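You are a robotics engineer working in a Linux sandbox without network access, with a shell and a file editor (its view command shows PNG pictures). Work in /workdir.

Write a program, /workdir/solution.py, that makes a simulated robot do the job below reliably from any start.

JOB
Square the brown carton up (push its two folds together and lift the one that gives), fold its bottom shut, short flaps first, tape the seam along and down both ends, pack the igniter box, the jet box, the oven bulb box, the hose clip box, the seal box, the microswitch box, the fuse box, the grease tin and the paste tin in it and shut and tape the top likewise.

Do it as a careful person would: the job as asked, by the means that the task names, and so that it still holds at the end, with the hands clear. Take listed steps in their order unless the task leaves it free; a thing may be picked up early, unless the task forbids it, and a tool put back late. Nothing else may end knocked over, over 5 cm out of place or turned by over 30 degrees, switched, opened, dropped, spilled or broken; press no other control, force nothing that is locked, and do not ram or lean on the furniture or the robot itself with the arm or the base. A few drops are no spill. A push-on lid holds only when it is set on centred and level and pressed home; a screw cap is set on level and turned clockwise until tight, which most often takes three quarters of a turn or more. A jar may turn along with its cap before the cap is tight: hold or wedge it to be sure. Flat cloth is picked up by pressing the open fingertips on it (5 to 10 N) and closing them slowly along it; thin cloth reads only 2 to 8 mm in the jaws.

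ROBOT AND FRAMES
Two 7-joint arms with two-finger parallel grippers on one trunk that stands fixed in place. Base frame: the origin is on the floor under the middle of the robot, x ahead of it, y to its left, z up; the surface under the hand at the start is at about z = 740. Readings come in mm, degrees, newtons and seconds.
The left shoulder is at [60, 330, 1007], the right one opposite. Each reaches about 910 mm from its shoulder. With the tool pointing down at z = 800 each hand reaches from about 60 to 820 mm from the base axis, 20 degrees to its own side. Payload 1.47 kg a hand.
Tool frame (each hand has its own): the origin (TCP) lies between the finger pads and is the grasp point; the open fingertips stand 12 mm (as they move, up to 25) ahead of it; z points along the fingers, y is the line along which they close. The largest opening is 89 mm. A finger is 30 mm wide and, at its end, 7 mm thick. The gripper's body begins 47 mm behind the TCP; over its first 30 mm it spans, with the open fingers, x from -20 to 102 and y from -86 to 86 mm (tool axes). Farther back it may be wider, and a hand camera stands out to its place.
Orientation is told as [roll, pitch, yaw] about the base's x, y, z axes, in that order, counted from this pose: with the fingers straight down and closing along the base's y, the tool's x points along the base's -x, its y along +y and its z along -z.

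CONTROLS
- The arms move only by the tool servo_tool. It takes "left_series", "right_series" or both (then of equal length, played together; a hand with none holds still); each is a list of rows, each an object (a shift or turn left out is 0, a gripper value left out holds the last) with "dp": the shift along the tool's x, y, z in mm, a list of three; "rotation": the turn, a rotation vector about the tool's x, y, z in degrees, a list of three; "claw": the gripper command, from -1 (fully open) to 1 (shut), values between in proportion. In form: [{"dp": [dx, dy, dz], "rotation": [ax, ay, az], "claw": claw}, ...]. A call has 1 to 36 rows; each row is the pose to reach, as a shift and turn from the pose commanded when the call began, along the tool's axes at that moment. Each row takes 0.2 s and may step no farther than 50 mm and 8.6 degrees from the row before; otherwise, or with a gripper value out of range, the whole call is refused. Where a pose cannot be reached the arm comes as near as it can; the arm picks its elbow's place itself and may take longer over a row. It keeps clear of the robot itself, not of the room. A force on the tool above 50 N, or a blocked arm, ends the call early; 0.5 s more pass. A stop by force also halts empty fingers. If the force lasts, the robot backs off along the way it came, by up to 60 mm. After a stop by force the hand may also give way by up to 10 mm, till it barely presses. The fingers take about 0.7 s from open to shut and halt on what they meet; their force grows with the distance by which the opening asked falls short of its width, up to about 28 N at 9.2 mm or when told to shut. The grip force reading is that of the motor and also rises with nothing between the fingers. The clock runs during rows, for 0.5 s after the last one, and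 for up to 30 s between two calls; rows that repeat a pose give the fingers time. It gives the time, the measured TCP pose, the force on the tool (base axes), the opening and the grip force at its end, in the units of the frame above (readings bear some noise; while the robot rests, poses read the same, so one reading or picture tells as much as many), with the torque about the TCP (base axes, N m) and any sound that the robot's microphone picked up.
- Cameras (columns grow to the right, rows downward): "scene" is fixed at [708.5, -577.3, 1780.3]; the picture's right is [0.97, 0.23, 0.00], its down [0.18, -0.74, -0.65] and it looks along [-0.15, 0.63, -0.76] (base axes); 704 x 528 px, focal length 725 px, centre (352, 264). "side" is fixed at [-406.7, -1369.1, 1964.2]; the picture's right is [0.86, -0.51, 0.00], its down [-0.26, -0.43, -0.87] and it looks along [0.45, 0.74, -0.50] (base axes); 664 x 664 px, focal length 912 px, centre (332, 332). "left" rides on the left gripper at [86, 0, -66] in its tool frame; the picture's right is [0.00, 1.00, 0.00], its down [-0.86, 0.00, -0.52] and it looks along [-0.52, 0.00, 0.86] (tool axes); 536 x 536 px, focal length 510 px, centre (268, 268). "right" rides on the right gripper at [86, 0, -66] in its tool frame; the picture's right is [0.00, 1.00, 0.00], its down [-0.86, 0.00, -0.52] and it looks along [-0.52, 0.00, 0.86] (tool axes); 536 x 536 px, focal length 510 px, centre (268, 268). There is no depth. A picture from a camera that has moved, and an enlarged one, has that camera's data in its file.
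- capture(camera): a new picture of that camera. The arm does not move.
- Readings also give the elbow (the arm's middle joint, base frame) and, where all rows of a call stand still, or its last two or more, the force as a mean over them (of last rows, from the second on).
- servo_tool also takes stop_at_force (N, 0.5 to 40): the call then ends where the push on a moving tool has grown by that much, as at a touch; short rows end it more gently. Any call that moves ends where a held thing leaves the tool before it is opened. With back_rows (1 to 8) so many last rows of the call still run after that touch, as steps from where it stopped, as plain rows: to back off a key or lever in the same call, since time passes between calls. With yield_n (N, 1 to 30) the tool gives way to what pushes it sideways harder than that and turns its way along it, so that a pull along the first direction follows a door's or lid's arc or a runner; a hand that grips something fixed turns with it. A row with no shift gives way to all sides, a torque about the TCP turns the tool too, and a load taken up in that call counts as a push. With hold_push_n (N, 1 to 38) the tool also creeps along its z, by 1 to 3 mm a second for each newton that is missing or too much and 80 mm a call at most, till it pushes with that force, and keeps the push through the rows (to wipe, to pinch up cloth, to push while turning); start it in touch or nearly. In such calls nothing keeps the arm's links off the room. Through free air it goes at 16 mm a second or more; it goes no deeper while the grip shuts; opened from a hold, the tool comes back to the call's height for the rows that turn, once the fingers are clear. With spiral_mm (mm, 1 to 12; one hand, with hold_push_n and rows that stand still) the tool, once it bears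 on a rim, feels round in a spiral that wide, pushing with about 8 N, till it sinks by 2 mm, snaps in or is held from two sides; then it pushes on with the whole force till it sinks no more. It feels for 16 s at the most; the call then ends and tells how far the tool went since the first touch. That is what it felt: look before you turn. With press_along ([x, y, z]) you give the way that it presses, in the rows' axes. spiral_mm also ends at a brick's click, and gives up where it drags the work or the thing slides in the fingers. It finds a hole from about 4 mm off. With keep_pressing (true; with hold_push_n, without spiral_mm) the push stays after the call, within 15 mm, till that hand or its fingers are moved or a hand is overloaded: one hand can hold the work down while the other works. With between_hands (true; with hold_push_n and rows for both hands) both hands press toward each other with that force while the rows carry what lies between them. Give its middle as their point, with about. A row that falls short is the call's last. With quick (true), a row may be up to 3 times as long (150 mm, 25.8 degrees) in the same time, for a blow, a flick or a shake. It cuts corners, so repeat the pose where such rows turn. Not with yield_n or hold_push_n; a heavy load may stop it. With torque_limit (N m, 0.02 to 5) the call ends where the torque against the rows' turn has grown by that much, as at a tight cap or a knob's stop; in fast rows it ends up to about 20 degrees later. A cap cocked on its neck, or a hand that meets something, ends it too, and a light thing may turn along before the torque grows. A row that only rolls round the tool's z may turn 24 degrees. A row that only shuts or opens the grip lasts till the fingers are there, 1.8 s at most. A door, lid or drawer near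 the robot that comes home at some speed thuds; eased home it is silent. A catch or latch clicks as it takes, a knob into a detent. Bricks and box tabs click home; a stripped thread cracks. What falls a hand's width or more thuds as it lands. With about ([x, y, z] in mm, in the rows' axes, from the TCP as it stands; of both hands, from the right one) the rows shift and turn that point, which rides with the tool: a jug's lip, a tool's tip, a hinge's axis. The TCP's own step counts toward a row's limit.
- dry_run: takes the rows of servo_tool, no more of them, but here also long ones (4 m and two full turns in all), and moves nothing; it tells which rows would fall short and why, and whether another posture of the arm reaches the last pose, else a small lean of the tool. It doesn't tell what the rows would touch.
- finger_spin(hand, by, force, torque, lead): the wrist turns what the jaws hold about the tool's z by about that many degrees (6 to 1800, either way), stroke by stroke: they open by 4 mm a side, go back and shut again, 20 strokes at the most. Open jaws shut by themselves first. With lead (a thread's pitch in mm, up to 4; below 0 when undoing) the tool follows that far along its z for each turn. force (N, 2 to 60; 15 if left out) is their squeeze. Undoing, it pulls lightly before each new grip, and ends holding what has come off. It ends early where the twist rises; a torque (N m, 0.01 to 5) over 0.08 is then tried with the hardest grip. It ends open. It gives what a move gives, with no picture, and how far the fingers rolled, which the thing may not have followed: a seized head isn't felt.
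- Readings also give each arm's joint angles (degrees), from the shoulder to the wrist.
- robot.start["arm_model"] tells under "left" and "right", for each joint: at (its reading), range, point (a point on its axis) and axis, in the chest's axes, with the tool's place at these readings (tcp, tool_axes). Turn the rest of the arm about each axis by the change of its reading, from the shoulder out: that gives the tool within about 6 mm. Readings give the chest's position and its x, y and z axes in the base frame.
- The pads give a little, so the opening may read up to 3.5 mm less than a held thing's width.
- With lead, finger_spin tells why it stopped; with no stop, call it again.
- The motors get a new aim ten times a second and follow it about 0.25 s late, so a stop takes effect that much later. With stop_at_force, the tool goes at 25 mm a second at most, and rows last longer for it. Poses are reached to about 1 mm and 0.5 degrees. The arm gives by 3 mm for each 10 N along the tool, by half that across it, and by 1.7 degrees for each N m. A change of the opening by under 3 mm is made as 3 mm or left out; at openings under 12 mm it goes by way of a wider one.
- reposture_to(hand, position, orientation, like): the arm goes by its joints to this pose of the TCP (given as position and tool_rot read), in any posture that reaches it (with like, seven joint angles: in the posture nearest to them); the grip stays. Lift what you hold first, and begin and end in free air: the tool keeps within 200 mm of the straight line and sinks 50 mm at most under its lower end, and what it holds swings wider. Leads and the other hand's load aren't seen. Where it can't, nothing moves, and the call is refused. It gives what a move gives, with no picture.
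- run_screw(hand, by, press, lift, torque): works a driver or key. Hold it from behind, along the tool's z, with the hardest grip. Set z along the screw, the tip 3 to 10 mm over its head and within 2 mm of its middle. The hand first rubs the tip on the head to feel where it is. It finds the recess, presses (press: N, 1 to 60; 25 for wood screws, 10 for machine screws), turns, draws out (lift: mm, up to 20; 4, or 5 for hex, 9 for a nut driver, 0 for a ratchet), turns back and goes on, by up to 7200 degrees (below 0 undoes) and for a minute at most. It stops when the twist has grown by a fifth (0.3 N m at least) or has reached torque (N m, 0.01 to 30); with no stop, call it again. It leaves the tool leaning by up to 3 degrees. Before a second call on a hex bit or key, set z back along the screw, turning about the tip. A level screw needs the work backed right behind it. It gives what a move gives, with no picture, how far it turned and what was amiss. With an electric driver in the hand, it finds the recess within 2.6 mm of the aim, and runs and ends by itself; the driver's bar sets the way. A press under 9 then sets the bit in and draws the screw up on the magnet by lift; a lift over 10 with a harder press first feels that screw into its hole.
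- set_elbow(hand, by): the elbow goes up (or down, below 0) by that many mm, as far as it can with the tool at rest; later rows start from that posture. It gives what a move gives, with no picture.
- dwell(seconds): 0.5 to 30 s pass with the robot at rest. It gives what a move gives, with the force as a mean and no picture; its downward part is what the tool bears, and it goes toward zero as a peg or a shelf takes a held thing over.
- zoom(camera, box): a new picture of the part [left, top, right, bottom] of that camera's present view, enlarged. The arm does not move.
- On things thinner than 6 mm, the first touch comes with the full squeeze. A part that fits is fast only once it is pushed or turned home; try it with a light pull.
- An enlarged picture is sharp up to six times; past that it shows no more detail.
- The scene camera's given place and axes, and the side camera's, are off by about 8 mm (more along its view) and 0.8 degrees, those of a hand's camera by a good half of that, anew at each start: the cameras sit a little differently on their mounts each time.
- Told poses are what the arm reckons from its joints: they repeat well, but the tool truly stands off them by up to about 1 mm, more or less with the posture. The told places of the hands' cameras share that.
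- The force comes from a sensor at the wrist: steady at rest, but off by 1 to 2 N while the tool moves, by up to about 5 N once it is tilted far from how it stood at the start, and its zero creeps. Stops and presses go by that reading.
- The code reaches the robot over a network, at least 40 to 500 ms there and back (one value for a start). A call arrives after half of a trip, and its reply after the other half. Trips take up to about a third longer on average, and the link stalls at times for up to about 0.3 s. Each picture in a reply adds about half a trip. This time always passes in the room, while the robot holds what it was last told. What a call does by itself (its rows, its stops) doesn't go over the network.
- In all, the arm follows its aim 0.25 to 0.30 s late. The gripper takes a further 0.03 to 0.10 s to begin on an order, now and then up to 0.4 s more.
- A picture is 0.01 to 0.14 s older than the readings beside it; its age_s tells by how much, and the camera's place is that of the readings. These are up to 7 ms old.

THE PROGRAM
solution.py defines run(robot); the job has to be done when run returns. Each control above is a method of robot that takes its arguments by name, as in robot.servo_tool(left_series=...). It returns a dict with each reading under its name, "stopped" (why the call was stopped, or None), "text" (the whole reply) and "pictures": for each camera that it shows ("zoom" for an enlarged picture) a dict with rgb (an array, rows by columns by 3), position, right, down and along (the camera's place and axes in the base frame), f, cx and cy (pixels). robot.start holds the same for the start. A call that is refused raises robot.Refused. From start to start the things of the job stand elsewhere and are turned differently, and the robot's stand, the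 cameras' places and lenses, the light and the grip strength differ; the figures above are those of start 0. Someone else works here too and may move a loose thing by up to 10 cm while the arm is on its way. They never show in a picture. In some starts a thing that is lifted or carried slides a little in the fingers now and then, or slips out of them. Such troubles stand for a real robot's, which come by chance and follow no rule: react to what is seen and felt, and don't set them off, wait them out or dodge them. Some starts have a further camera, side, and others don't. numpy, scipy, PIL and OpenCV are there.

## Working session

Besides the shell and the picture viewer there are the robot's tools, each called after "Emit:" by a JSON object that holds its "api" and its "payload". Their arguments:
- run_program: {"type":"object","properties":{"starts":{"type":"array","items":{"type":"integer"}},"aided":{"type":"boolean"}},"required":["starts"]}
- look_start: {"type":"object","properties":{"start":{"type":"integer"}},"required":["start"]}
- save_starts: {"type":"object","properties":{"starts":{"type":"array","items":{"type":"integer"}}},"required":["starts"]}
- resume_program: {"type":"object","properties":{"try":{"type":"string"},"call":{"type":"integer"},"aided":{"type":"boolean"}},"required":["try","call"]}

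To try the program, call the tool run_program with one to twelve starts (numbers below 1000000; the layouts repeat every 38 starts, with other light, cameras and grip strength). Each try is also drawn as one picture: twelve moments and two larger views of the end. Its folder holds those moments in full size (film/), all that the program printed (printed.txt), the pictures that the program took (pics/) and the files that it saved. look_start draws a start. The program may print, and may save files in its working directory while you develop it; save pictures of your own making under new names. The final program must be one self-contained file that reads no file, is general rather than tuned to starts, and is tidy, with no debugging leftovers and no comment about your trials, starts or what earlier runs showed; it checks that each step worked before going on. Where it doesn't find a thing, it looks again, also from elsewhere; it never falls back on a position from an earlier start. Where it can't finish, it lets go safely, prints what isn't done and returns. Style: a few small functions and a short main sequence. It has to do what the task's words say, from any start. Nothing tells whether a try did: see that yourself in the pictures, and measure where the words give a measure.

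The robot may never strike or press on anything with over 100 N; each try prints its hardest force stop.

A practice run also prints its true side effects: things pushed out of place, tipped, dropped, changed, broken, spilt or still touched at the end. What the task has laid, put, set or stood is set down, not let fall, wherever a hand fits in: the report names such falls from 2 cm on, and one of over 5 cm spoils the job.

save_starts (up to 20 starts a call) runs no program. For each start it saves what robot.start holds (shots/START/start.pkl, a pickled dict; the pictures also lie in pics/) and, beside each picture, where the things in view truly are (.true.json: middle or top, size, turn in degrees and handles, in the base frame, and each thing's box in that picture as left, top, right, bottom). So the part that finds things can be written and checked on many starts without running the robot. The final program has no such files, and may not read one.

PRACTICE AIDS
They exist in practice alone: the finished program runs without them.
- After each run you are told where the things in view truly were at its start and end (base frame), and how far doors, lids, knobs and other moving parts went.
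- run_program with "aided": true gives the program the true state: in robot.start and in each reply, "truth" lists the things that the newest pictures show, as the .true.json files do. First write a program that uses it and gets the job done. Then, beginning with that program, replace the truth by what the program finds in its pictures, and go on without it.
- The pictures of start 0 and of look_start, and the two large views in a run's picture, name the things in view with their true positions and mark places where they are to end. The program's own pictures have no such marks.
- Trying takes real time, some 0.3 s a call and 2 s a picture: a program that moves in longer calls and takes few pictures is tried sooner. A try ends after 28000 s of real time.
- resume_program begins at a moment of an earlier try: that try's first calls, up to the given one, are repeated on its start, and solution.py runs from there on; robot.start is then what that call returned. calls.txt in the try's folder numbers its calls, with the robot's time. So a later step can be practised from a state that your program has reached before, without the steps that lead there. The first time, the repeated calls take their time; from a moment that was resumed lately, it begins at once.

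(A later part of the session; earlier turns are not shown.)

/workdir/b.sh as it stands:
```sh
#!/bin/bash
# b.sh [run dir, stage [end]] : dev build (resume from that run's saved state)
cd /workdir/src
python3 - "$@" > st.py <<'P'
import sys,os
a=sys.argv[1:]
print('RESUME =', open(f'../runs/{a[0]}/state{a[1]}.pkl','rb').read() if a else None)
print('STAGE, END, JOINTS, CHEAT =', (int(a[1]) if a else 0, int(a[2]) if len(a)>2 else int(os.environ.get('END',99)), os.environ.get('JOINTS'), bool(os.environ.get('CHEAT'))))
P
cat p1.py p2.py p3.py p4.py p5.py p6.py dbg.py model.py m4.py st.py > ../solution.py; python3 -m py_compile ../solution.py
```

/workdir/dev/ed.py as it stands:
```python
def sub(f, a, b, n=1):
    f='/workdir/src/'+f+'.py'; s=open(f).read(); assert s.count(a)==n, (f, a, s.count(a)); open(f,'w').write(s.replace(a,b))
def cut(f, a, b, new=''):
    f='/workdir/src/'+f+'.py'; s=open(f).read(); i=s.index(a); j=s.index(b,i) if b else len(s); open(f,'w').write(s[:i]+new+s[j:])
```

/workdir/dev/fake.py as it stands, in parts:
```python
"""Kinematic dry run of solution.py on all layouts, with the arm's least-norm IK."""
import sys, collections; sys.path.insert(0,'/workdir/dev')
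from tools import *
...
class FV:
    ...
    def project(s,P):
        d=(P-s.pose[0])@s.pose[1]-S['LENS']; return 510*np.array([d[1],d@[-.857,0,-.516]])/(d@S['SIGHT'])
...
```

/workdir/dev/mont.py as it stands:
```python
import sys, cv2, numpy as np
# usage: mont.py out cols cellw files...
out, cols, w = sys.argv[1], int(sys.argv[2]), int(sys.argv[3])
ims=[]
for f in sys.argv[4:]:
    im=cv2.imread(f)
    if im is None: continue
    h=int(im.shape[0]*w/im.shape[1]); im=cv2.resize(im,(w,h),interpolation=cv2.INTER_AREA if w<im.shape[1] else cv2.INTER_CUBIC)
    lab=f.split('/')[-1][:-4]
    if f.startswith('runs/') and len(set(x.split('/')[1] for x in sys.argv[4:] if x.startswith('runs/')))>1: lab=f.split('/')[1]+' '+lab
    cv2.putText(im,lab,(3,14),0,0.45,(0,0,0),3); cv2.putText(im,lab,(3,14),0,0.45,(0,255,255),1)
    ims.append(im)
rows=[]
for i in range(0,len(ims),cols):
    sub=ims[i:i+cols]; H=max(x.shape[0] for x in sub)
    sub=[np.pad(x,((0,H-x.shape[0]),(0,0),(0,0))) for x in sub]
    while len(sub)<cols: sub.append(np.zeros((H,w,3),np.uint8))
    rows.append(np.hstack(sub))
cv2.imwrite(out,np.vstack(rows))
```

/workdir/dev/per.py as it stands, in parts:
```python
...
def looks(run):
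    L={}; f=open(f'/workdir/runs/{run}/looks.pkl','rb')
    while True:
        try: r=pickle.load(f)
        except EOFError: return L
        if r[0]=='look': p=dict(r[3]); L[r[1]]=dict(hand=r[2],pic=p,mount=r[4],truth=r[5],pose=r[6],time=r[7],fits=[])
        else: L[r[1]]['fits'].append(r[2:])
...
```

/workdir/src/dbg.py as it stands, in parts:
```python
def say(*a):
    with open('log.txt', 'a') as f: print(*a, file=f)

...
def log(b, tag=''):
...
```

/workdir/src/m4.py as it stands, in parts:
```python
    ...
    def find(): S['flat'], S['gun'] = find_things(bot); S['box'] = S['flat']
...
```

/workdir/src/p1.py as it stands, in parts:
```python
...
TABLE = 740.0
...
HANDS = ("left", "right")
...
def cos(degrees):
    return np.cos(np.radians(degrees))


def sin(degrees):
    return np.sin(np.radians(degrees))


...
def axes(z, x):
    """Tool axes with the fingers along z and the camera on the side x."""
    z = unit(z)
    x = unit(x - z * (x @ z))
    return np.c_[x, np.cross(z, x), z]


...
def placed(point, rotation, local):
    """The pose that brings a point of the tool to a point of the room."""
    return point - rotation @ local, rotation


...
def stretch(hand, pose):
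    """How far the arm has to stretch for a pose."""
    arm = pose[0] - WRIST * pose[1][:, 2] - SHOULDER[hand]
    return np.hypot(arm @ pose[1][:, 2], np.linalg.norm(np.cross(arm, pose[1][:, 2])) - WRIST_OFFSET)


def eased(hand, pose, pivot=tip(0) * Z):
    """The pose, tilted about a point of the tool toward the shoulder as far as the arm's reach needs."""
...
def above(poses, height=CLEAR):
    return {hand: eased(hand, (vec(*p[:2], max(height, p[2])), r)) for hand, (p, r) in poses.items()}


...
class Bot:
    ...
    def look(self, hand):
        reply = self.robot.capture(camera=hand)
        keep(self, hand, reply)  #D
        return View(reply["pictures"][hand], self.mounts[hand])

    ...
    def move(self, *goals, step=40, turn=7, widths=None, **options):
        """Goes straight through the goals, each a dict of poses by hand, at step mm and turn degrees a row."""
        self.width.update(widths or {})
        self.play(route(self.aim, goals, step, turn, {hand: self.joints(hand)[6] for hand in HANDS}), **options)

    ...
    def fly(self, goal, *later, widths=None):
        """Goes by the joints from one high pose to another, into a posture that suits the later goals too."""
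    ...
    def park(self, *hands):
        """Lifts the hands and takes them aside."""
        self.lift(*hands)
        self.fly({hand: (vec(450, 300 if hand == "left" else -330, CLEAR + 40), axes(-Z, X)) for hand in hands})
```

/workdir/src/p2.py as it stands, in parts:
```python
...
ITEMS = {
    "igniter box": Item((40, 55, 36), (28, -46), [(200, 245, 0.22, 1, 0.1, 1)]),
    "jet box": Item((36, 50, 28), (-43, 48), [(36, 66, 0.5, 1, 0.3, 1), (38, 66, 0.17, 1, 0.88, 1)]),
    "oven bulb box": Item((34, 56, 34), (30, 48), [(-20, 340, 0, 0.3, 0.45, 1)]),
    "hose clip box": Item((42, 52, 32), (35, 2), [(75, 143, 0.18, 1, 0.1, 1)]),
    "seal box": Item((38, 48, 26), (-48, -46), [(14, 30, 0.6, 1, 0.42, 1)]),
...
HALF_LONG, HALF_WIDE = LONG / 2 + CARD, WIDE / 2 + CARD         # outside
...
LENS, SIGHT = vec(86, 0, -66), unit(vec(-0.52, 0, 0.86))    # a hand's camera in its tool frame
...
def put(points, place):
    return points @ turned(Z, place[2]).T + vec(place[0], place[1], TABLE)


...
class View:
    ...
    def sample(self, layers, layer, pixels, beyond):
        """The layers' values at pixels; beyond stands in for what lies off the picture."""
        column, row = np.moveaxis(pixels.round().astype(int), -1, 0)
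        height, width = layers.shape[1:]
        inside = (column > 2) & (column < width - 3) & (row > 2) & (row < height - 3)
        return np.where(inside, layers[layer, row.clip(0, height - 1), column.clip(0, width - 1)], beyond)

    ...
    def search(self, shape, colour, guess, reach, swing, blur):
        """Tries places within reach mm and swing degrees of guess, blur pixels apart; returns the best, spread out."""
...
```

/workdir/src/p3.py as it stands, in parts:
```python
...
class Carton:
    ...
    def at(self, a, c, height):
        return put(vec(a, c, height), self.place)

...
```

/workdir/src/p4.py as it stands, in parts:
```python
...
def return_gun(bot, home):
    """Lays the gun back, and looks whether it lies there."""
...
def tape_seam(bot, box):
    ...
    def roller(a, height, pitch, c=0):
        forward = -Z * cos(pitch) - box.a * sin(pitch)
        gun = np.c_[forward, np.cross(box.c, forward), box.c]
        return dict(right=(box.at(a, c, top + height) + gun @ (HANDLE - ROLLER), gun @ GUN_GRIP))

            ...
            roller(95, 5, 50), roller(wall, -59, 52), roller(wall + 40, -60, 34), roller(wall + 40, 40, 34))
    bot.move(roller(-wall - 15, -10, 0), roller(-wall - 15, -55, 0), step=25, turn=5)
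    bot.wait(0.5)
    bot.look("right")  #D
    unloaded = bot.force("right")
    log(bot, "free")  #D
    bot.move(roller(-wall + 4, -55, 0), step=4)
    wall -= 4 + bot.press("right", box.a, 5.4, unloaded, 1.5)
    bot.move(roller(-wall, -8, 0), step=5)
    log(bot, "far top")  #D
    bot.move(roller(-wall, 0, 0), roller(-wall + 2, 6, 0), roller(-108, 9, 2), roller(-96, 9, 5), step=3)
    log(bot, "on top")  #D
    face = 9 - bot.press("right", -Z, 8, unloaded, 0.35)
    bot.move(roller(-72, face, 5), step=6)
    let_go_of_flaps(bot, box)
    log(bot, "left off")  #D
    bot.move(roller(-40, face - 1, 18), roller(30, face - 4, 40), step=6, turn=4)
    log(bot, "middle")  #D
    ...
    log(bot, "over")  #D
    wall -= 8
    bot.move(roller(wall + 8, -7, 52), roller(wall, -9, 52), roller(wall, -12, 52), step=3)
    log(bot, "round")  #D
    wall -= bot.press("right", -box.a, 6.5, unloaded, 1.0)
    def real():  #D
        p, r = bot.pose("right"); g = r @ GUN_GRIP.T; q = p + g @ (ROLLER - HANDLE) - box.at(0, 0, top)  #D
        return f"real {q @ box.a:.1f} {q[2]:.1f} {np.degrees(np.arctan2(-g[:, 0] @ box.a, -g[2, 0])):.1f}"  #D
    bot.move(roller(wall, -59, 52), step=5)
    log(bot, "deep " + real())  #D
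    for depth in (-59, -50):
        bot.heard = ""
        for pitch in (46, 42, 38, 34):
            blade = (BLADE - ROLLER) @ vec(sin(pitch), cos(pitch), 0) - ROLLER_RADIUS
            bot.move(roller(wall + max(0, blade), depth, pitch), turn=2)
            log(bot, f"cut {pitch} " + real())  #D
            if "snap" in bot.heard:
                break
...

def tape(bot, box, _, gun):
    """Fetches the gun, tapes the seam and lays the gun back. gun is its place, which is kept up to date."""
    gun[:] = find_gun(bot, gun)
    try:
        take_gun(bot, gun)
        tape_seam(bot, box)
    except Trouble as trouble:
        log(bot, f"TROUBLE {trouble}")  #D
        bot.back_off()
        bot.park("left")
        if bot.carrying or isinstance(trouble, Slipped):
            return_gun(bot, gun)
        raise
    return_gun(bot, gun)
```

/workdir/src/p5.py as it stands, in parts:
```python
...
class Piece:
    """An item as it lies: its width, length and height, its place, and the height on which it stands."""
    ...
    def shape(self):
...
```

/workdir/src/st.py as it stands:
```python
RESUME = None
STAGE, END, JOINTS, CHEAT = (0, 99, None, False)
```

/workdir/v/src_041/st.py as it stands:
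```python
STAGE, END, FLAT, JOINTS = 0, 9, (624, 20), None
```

View /workdir/v/a.png

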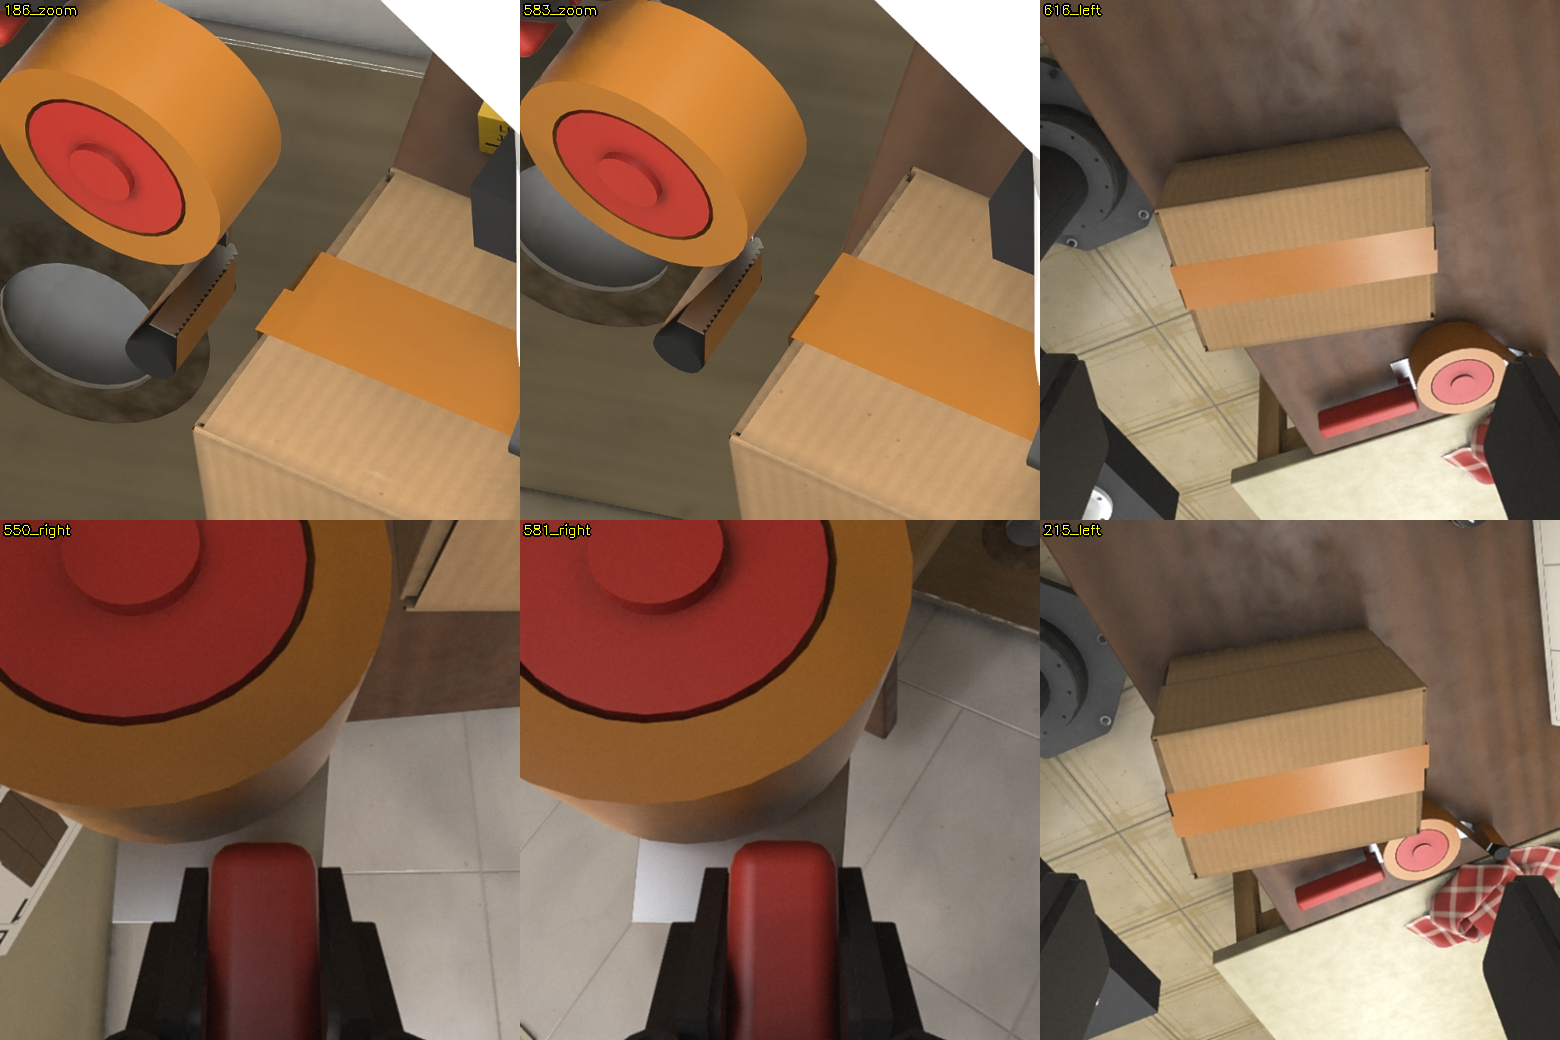

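```bash
cd /workdir && grep -n "990\.[0-9]\|^5[12][0-9] " runs/043_start20/calls.txt | cut -c1-100 | head -12; awk '/== stage 12/{f=1} f' runs/043_start20/log.txt | grep -A6 "free" | cut -c1-150
cat > v/e.py <<'E'
import sys; sys.path.insert(0,'/workdir/dev')
from ed import *
sub('p4','''


def tape(bot, box, _, gun):''','''

def tape_length(bot, box, end):
    """How far the tape reaches down the near wall (end 1) or the far wall (end -1)."""
    focus = LENS + 260 * SIGHT
    pose = placed(box.at(end * HALF_LONG, 0, box.top - 30), axes(-Z, end * box.a), focus)
    hand = "right" if end > 0 else min(HANDS, key=lambda hand: stretch(hand, pose))
    bot.fly(above({hand: pose}), {hand: eased(hand, pose, focus)}, widths={hand: 89})
    bot.move({hand: eased(hand, pose, focus)})
    view, depths = bot.look(hand), np.arange(10, 90)
    bot.park(hand)
    on, off = (np.median([view.sample(view.hsv.transpose(2, 0, 1), 1, view.project(box.at(end * HALF_LONG, c, box.top) - depths[:, None] * Z), 0)
                          for c in spots], 0) for spots in ((-12, -6, 0, 6, 12), (-50, -40, 40, 50)))
    say("sat", end, (on[::6] * 100).astype(int), (off[::16] * 100).astype(int))  #D
    return depths[np.argmin(np.r_[on - off > 0.08, False][1:])]


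def tape(bot, box, _, gun):''')
sub('p4','''        raise
    return_gun(bot, gun)''','''        raise
    return_gun(bot, gun)
    bot.park("right")
    lengths = [tape_length(bot, box, end) for end in (1, -1)]
    say("LENGTHS", lengths)  #D''')
sub('p4','''    bot.move(roller(-wall, -8, 0), step=5)
''','''    for d in range(-49, -8, 6): bot.move(roller(-wall, d, 0), step=5); log(bot, f"up {d}")  #X
    bot.move(roller(-wall, -8, 0), step=5)
''')
sub('p4','''    bot.move(roller(wall, -59, 52), step=5)
''','''    for d in range(-18, -59, -6): bot.move(roller(wall, d, 52), step=5); log(bot, f"dn {d} " + real())  #X
    bot.move(roller(wall, -59, 52), step=5)
''')
E
python3 v/e.py; ./b.sh 043_start20 12
```

```text
465:465 990.2 s servo_tool
466:466 990.5 s capture
510:510 1079.5 s servo_tool
511:511 1082.2 s servo_tool
512:512 1083.5 s servo_tool
513:513 1084.7 s servo_tool
514:514 1086.2 s servo_tool
515:515 1089.8 s servo_tool
516:516 1092.3 s servo_tool
517:517 1093.9 s servo_tool
518:518 1095.0 s servo_tool
519:519 1096.3 s servo_tool
#1042 free F -2,2,17 | -1,1,-4  ERR-l[2, -2, 12]/0 (590, 56, 792, -14, 90)
#1046   press 3.6 F -3,2,17 | 4,-0,-3  ERR-l[2, -2, 12]/0 (590, 56, 792, -14, 90) heard: rip
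#1046   press 4.8 F -2,2,17 | 4,-0,-4  ERR-l[2, -2, 12]/0 (590, 56, 792, -14, 90)
#1048   press 5.9 F -2,2,17 | 4,-0,-3  ERR-l[2, -2, 12]/0 (590, 56, 792, -14, 90)
#1050 SOUND F -2,1,17 | 4,-0,-4  ERR-l[2, -2, 12]/0 ERR-r[4, -2, 48]/2 (590, 56, 792, -14, 90) heard: snap, rip, rip
#1050 far top F -2,1,17 | 4,-0,-4  ERR-l[2, -2, 12]/0 (590, 56, 792, -14, 90) heard: snap, rip, rip
#1055 on top F -2,1,16 | -0,1,0  ERR-l[2, -2, 12]/0 (590, 56, 792, -14, 90) heard: rip
```

Emit:
{"api": "resume_program", "payload": {"try": "043_start20", "call": 466, "aided": true}}

```text
start 20: the program ran to its end; ended at 1208 s after 127 calls; force stops 0; side effects: none; picture: runs/044_start20/film.png
truly, at the start (base frame, mm): brown carton middle [624.0, 95.0, 742.0], turned -90.0 degrees; igniter box middle [515.0, 336.0, 758.0], turned 148.0 degrees; brown carton inside top [579.0, 95.0, 818.0], turned -90.0 degrees; jet box middle [499.0, 263.0, 754.0], turned -4.0 degrees; oven bulb box middle [602.0, 360.0, 757.0], turned -93.0 degrees; hose clip box middle [704.0, 252.0, 756.0], turned 81.0 degrees; seal box middle [703.0, 393.0, 753.0], turned 108.0 degrees; microswitch box middle [820.0, 202.0, 755.0], turned -143.0 degrees; fuse box middle [599.0, 241.0, 752.0], turned 95.0 degrees; grease tin middle [811.0, 301.0, 756.0], turned -47.0 degrees; paste tin middle [824.0, 108.0, 756.0], turned 46.0 degrees; brown carton back bottom flap middle [535.0, -55.0, 751.0], turned to 0.0 degrees (shut 90.0, open 0.0); brown carton right bottom flap middle [539.0, -90.0, 744.0], turned to -0.0 degrees (shut 90.0, open 0.0); brown carton back wall middle [624.0, -55.0, 751.0], turned to 178.0 degrees (shut 90.0, open 0.0); brown carton right wall middle [624.0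, -90.0, 744.0], turned to 2.0 degrees (shut 90.0, open 0.0); brown carton left bottom flap middle [539.0, 130.0, 748.0], turned to 0.0 degrees (shut 90.0, open 0.0)
truly, at the end (base frame, mm): brown carton middle [592.0, 55.0, 792.0], turned -14.0 degrees; red tape gun middle [635.0, -286.0, 769.0], turned -1.0 degrees; brown carton back top flap middle [567.0, -57.0, 843.0], turned to 90.3 degrees (shut 90.0, open 0.0); brown carton back wall middle [558.0, -94.0, 792.0], turned to 91.2 degrees (shut 90.0, open 0.0); brown carton left top flap middle [504.0, -1.0, 839.0], turned to 90.0 degrees (shut 90.0, open 0.0); brown carton front top flap middle [583.0, 18.0, 843.0], turned to 90.3 degrees (shut 90.0, open 0.0); brown carton left wall middle [467.0, 8.0, 792.0], turned to 88.8 degrees (shut 90.0, open 0.0); brown carton right top flap middle [646.0, -38.0, 839.0], turned to 90.6 degrees (shut 90.0, open 0.0)
truly, parts that move: brown carton back bottom flap turns from 90 (shut) to 0 (open) degrees: 0 at the start, 0 to 90.4 on the way, 90 at the end; brown carton right bottom flap turns from 90 (shut) to 0 (open) degrees: -0 at the start, -0 to 152.6 on the way, 89.7 at the end; brown carton back wall turns from 90 (shut) to 0 (open) degrees: 178 at the start, 82.5 to 178 on the way, 91.2 at the end; brown carton right wall turns from 90 (shut) to 0 (open) degrees: 2 at the start, 2 to 133.9 on the way, 88.8 at the end; brown carton left bottom flap turns from 90 (shut) to 0 (open) degrees: 0 at the start, 0 to 152.8 on the way, 89.7 at the end; brown carton front bottom flap turns from 90 (shut) to 0 (open) degrees: 0 at the start, 0 to 90.4 on the way, 90 at the end; brown carton left wall turns from 90 (shut) to 0 (open) degrees: 2 at the start, 2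 to 133.9 on the way, 88.8 at the end; brown carton left top flap turns from 90 (shut) to 0 (open) degrees: 0 at the start, 0 to 136.6 on the way, 90 at the end
```

```bash
cd /workdir && R=$(ls -d runs/044*); cut -c1-135 $R/log.txt | sed 's/ERR-l[^ ]* //' | grep -v "see\|held\|SOUND"; ls $R/pics | grep png | tr '\n' ' '
```

```text
== stage 12 at 990.5
#1011 gun 22.0 27.7 F 0,0,0 | -0,0,0 back_t=46 (590, 57, 792, -14, 90)
#1038 free F -3,2,16 | -0,1,-4  -2, 10]/0 (590, 56, 792, -14, 90)
#1041   press 2.7 F -3,2,16 | 4,0,-4  -2, 10]/0 (590, 56, 792, -14, 90) heard: snap, rip, snap, rip
#1042   press 3.8 F -3,2,16 | 4,0,-4  -2, 10]/0 (590, 56, 792, -14, 90) heard: snap, rip
#1043 up -49 F -3,2,16 | 4,-0,-4  -2, 10]/0 (590, 56, 792, -14, 90) heard: snap, rip
#1044 up -43 F -3,2,16 | 4,-0,-4  -2, 10]/0 (590, 56, 792, -14, 90)
#1045 up -37 F -3,2,16 | 4,-0,-4  -2, 10]/0 (590, 56, 792, -14, 90) heard: rip
#1046 up -31 F -3,2,16 | 4,-1,-4  -2, 10]/0 (590, 56, 792, -14, 90)
#1048 up -25 F -4,2,17 | 4,-0,-4  -2, 10]/0 (590, 56, 792, -14, 90)
#1049 up -19 F -3,2,16 | 4,-0,-4  -2, 10]/0 (590, 56, 792, -14, 90) heard: rip
#1050 up -13 F -3,2,16 | 4,-0,-4  -2, 10]/0 (590, 56, 792, -14, 90)
#1051 far top F -3,2,16 | 4,-0,-3  -2, 10]/0 (590, 56, 792, -14, 90)
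#1056 on top F -2,2,16 | 0,1,0  -2, 10]/1 (590, 56, 792, -14, 90) heard: rip
#1057   press 1.3 F -2,2,16 | -0,1,2  -2, 10]/1 (590, 56, 792, -14, 90)
#1058   press 2.1 F -3,2,16 | 0,1,4  -2, 10]/1 (590, 56, 792, -14, 90)
#1064 left off F -0,-0,-0 | 0,1,5  (590, 56, 792, -14, 90)
#1073 middle F -0,-1,-0 | 0,0,4  (590, 56, 792, -14, 90)
#1077 near F -0,-0,-0 | 1,1,6  (590, 56, 792, -14, 90) heard: rip, rip
#1089 over F -5,2,16 | -0,0,-4  0, 12]/0 (591, 56, 792, -14, 90) heard: rip
#1092 round F -5,2,16 | -1,1,-4  0, 12]/0 (591, 56, 792, -14, 90)
#1093   press 6.2 F -3,2,16 | -5,2,-4  0, 12]/0 (591, 56, 792, -14, 90) heard: rip
#1094   press 8.3 F -2,1,15 | -6,2,-3  0, 12]/0 (592, 56, 792, -14, 90)
#1096 dn -18 real 115.8 -21.9 50.6 F -2,1,15 | -6,2,-3  0, 12]/0 (592, 56, 792, -14, 90) heard: rip
#1097 dn -24 real 115.8 -27.4 50.7 F -2,1,15 | -6,2,-4  0, 12]/0 (592, 56, 792, -14, 90)
#1098 dn -30 real 115.7 -33.1 50.6 F -2,1,15 | -6,2,-3  0, 12]/0 (592, 56, 792, -14, 90)
#1099 dn -36 real 115.7 -39.3 50.6 F -2,1,15 | -6,2,-4  0, 12]/0 (592, 56, 792, -14, 90) heard: rip
#1101 dn -42 real 115.9 -45.3 50.6 F -2,1,15 | -6,2,-3  0, 12]/0 (592, 56, 792, -14, 90)
#1102 dn -48 real 115.8 -51.2 50.6 F -2,1,15 | -6,2,-4  0, 12]/0 (592, 56, 792, -14, 90) heard: snap, rip
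#1103 dn -54 real 115.7 -57.0 50.7 F -2,1,15 | -6,2,-3  0, 12]/0 (592, 56, 792, -14, 90)
#1104 deep real 116.0 -61.8 50.7 F -2,1,15 | -6,2,-3  0, 12]/0 (592, 56, 792, -14, 90)
#1106 cut 46 real 115.3 -62.6 44.6 F -2,1,15 | -6,2,-4  0, 12]/0 (592, 56, 792, -14, 90)
#1107 cut 42 real 115.8 -63.4 40.5 F -0,1,15 | -7,2,-4  0, 12]/1 (592, 55, 792, -14, 90) heard: snap
#1110 off F -1,1,15 | -0,0,-4  0, 12]/1 (592, 55, 792, -14, 90)
refused right [-54. -17.  65. 141.  62.   4. -44.] [-1.00e-01 -2.66e+01  2.25e+01  1.32e+02  8.58e+01 -1.50e+01 -3.52e+01] it found no 
sat 1 [73 74 74 74 74 75 75 75 76 76 76 76 76 74] [47 48 47 48 47]
sat -1 [49 78 76 76 76 76 77 76 75 76 75 76 76 74] [43 51 52 51 52]
LENGTHS [np.int64(89), np.int64(89)]
522_left.png 525_right.png 530_right.png 534_right.png 551_right.png 594_right.png 595_side.png 596_zoom.png 621_right.png 628_right.png 636_right.png 647_left.png 
```

```bash
cd /workdir; P=runs/044_start20/pics; python3 dev/mont.py v/a.png 2 600 $P/628_right.png $P/636_right.png
```

```text
(no output)
```

View /workdir/v/a.png

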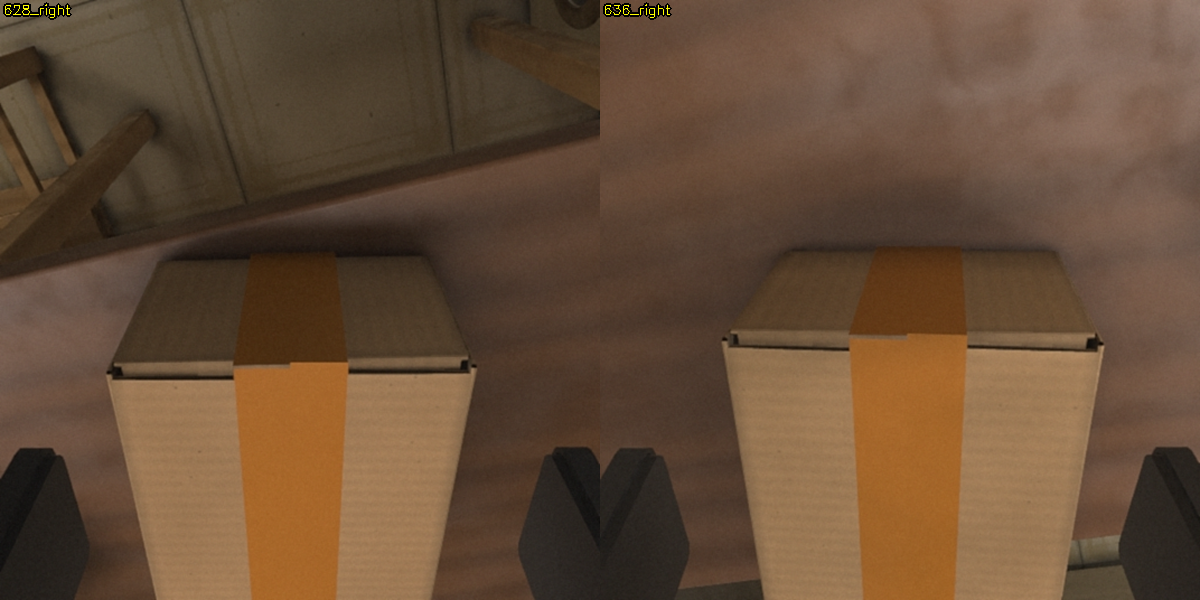

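```bash
cd /workdir && cat dev/sh.py; python3 dev/sh.py 043_start11 3 500 41 57 36 60 64 69
```

```text
from per import *
# sh.py run cols size k...
L=looks(sys.argv[1]); n=int(sys.argv[2]); S=int(sys.argv[3]); ims=[]
for k in sys.argv[4:]:
    im=cv2.resize(cv2.imdecode(L[int(k)]['pic']['rgb'],1)[:,:,::-1],(S,S),interpolation=cv2.INTER_AREA); cv2.putText(im,k,(4,16),0,.55,(0,255,255),2); ims.append(im)
ims+=[0*ims[0]]*(-len(ims)%n); cv2.imwrite('/workdir/v/a.png',np.vstack([np.hstack(ims[i:i+n]) for i in range(0,len(ims),n)]))
```

View /workdir/v/a.png

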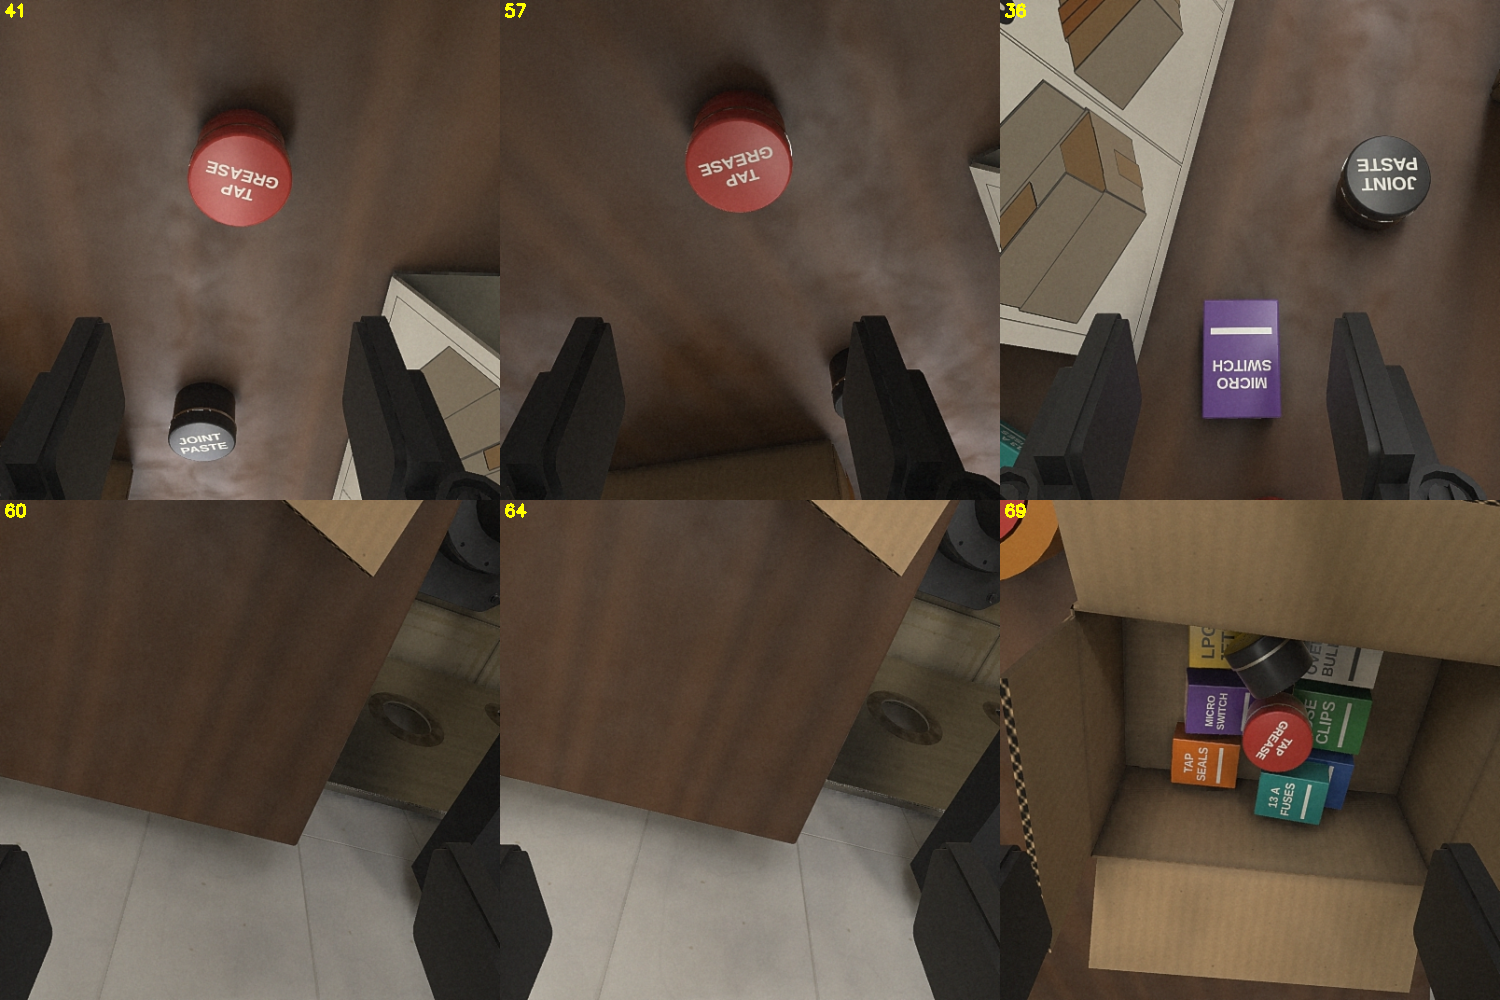

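```bash
cd /workdir && cat > dev/t3.py <<'E'
"""score parts of items at their true places, in all recorded looks"""
from per import *
exec(open('/workdir/src/p5.py').read())
judge=say=lambda *a:None
rows=collections.defaultdict(list)
for run in sys.argv[1:]:
    for k,l in looks(run).items():
        if l['hand']!='left' or not any(f[0] in ITEMS for f in l['fits']): continue
        v=None
        for name,t in l['truth'].items():
            if name not in ITEMS or abs(t['centre'][2]-TABLE-ITEMS[name].size[2]/2)>1.5 or 'tin' not in name and k%3: continue
            v=v or view(l); p=Piece(name,ITEMS[name].size,(*t['centre'][:2],t['yaw']))
            px=v.project(put(15*Z,p.place))
            if np.linalg.norm(px-v.centre)>200 or px[1]>330 and abs(px[0]-268)>70: continue
            m=v.find(p.shape(),ITEMS[name].colour,p.place,8,8*(not p.round))
            c=v.search(p.shape(),[(0,0,2,2,2,2)],m.place,0,0,3)[0][0].score
            d=np.linalg.norm(put(15*Z,p.place)-v.position)
            top=v.sample(v.hsv.transpose(2,0,1),np.arange(3)[:,None],v.project(put(np.array([[17*cos(a),17*sin(a),32] for a in range(0,360,30)]),m.place))[None],0)
            rows[name].append((round(m.score,2),round(c,2),round(d),round(np.abs(m.place-p.place)[:2].max(),1),run[-2:],k,np.median(top,1).round(2).tolist()))
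for n,r in rows.items():
    r.sort(); print(n,len(r),'median',r[len(r)//2][:3])
    for x in r[:6 if 'tin' in n else 2]: print('    ',*x)
E
cd dev; OMP_NUM_THREADS=1 python3 t3.py 043_start11 043_start20 | sed 's/np.float[0-9]*//g; s/\([0-9]\.[0-9][0-9]\)[0-9]*/\1/g'
```

```text
igniter box 4 median ((1.23), (0.82), 218)
     1.19 0.82 442 0.4 11 18 [217.42, 0.52, 0.41]
     1.2 0.78 447 1.3 20 18 [218.38, 0.43, 0.57]
jet box 3 median ((1.3), (0.87), 412)
     1.24 0.82 265 0.3 11 21 [43.20, 0.56, 0.67]
     1.3 0.87 412 1.0 11 18 [42.91, 0.73, 0.61]
oven bulb box 3 median ((1.39), (0.89), 219)
     1.23 0.87 475 0.4 11 18 [46.88, 0.10, 0.67]
     1.39 0.89 219 0.0 11 33 [48.13, 0.10, 0.75]
hose clip box 4 median ((1.19), (0.8), 453)
     1.01 0.78 218 2.1 20 24 [117.12, 0.17, 0.81]
     1.18 0.8 453 1.0 11 24 [118.61, 0.37, 0.41]
grease tin 27 median ((1.12), (0.76), 537)
     0.83 0.7 216 0.3 11 49 [4.46, 0.50, 0.60]
     0.83 0.71 215 1.1 11 45 [4.44, 0.5, 0.68]
     0.85 0.7 216 1.3 11 41 [4.82, 0.5, 0.69]
     0.85 0.72 215 0.9 11 53 [4.48, 0.50, 0.62]
     0.93 0.72 211 0.9 11 57 [4.61, 0.56, 0.58]
     1.09 0.76 420 0.7 20 19 [4.73, 0.68, 0.63]
paste tin 22 median ((1.1), (0.73), 241)
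     0.94 0.83 340 1.0 11 53 [246.19, 0.00, 0.50]
     0.97 0.83 340 0.4 11 45 [260.20, 0.01, 0.55]
     0.97 0.83 341 0.5 11 49 [224.17, 0.01, 0.47]
     0.98 0.83 341 0.3 11 41 [249.03, 0.01, 0.56]
     1.03 0.69 218 0.6 11 68 [51.09, 0.05, 0.25]
     1.04 0.69 219 1.9 20 36 [43.99, 0.07, 0.25]
seal box 3 median ((1.17), (0.84), 448)
     1.12 0.77 467 1.5 20 18 [23.48, 0.56, 0.93]
     1.17 0.84 448 0.1 11 24 [22.30, 0.73, 0.57]
microswitch box 4 median ((1.21), (0.78), 219)
     1.16 0.79 382 0.1 11 30 [273.02, 0.43, 0.40]
     1.17 0.79 382 0.2 11 24 [273.73, 0.43, 0.40]
fuse box 3 median ((1.22), (0.79), 287)
     1.2 0.82 219 0.5 11 39 [170.30, 0.44, 0.40]
     1.22 0.79 287 2.1 20 27 [131.78, 0.40, 0.43]
```

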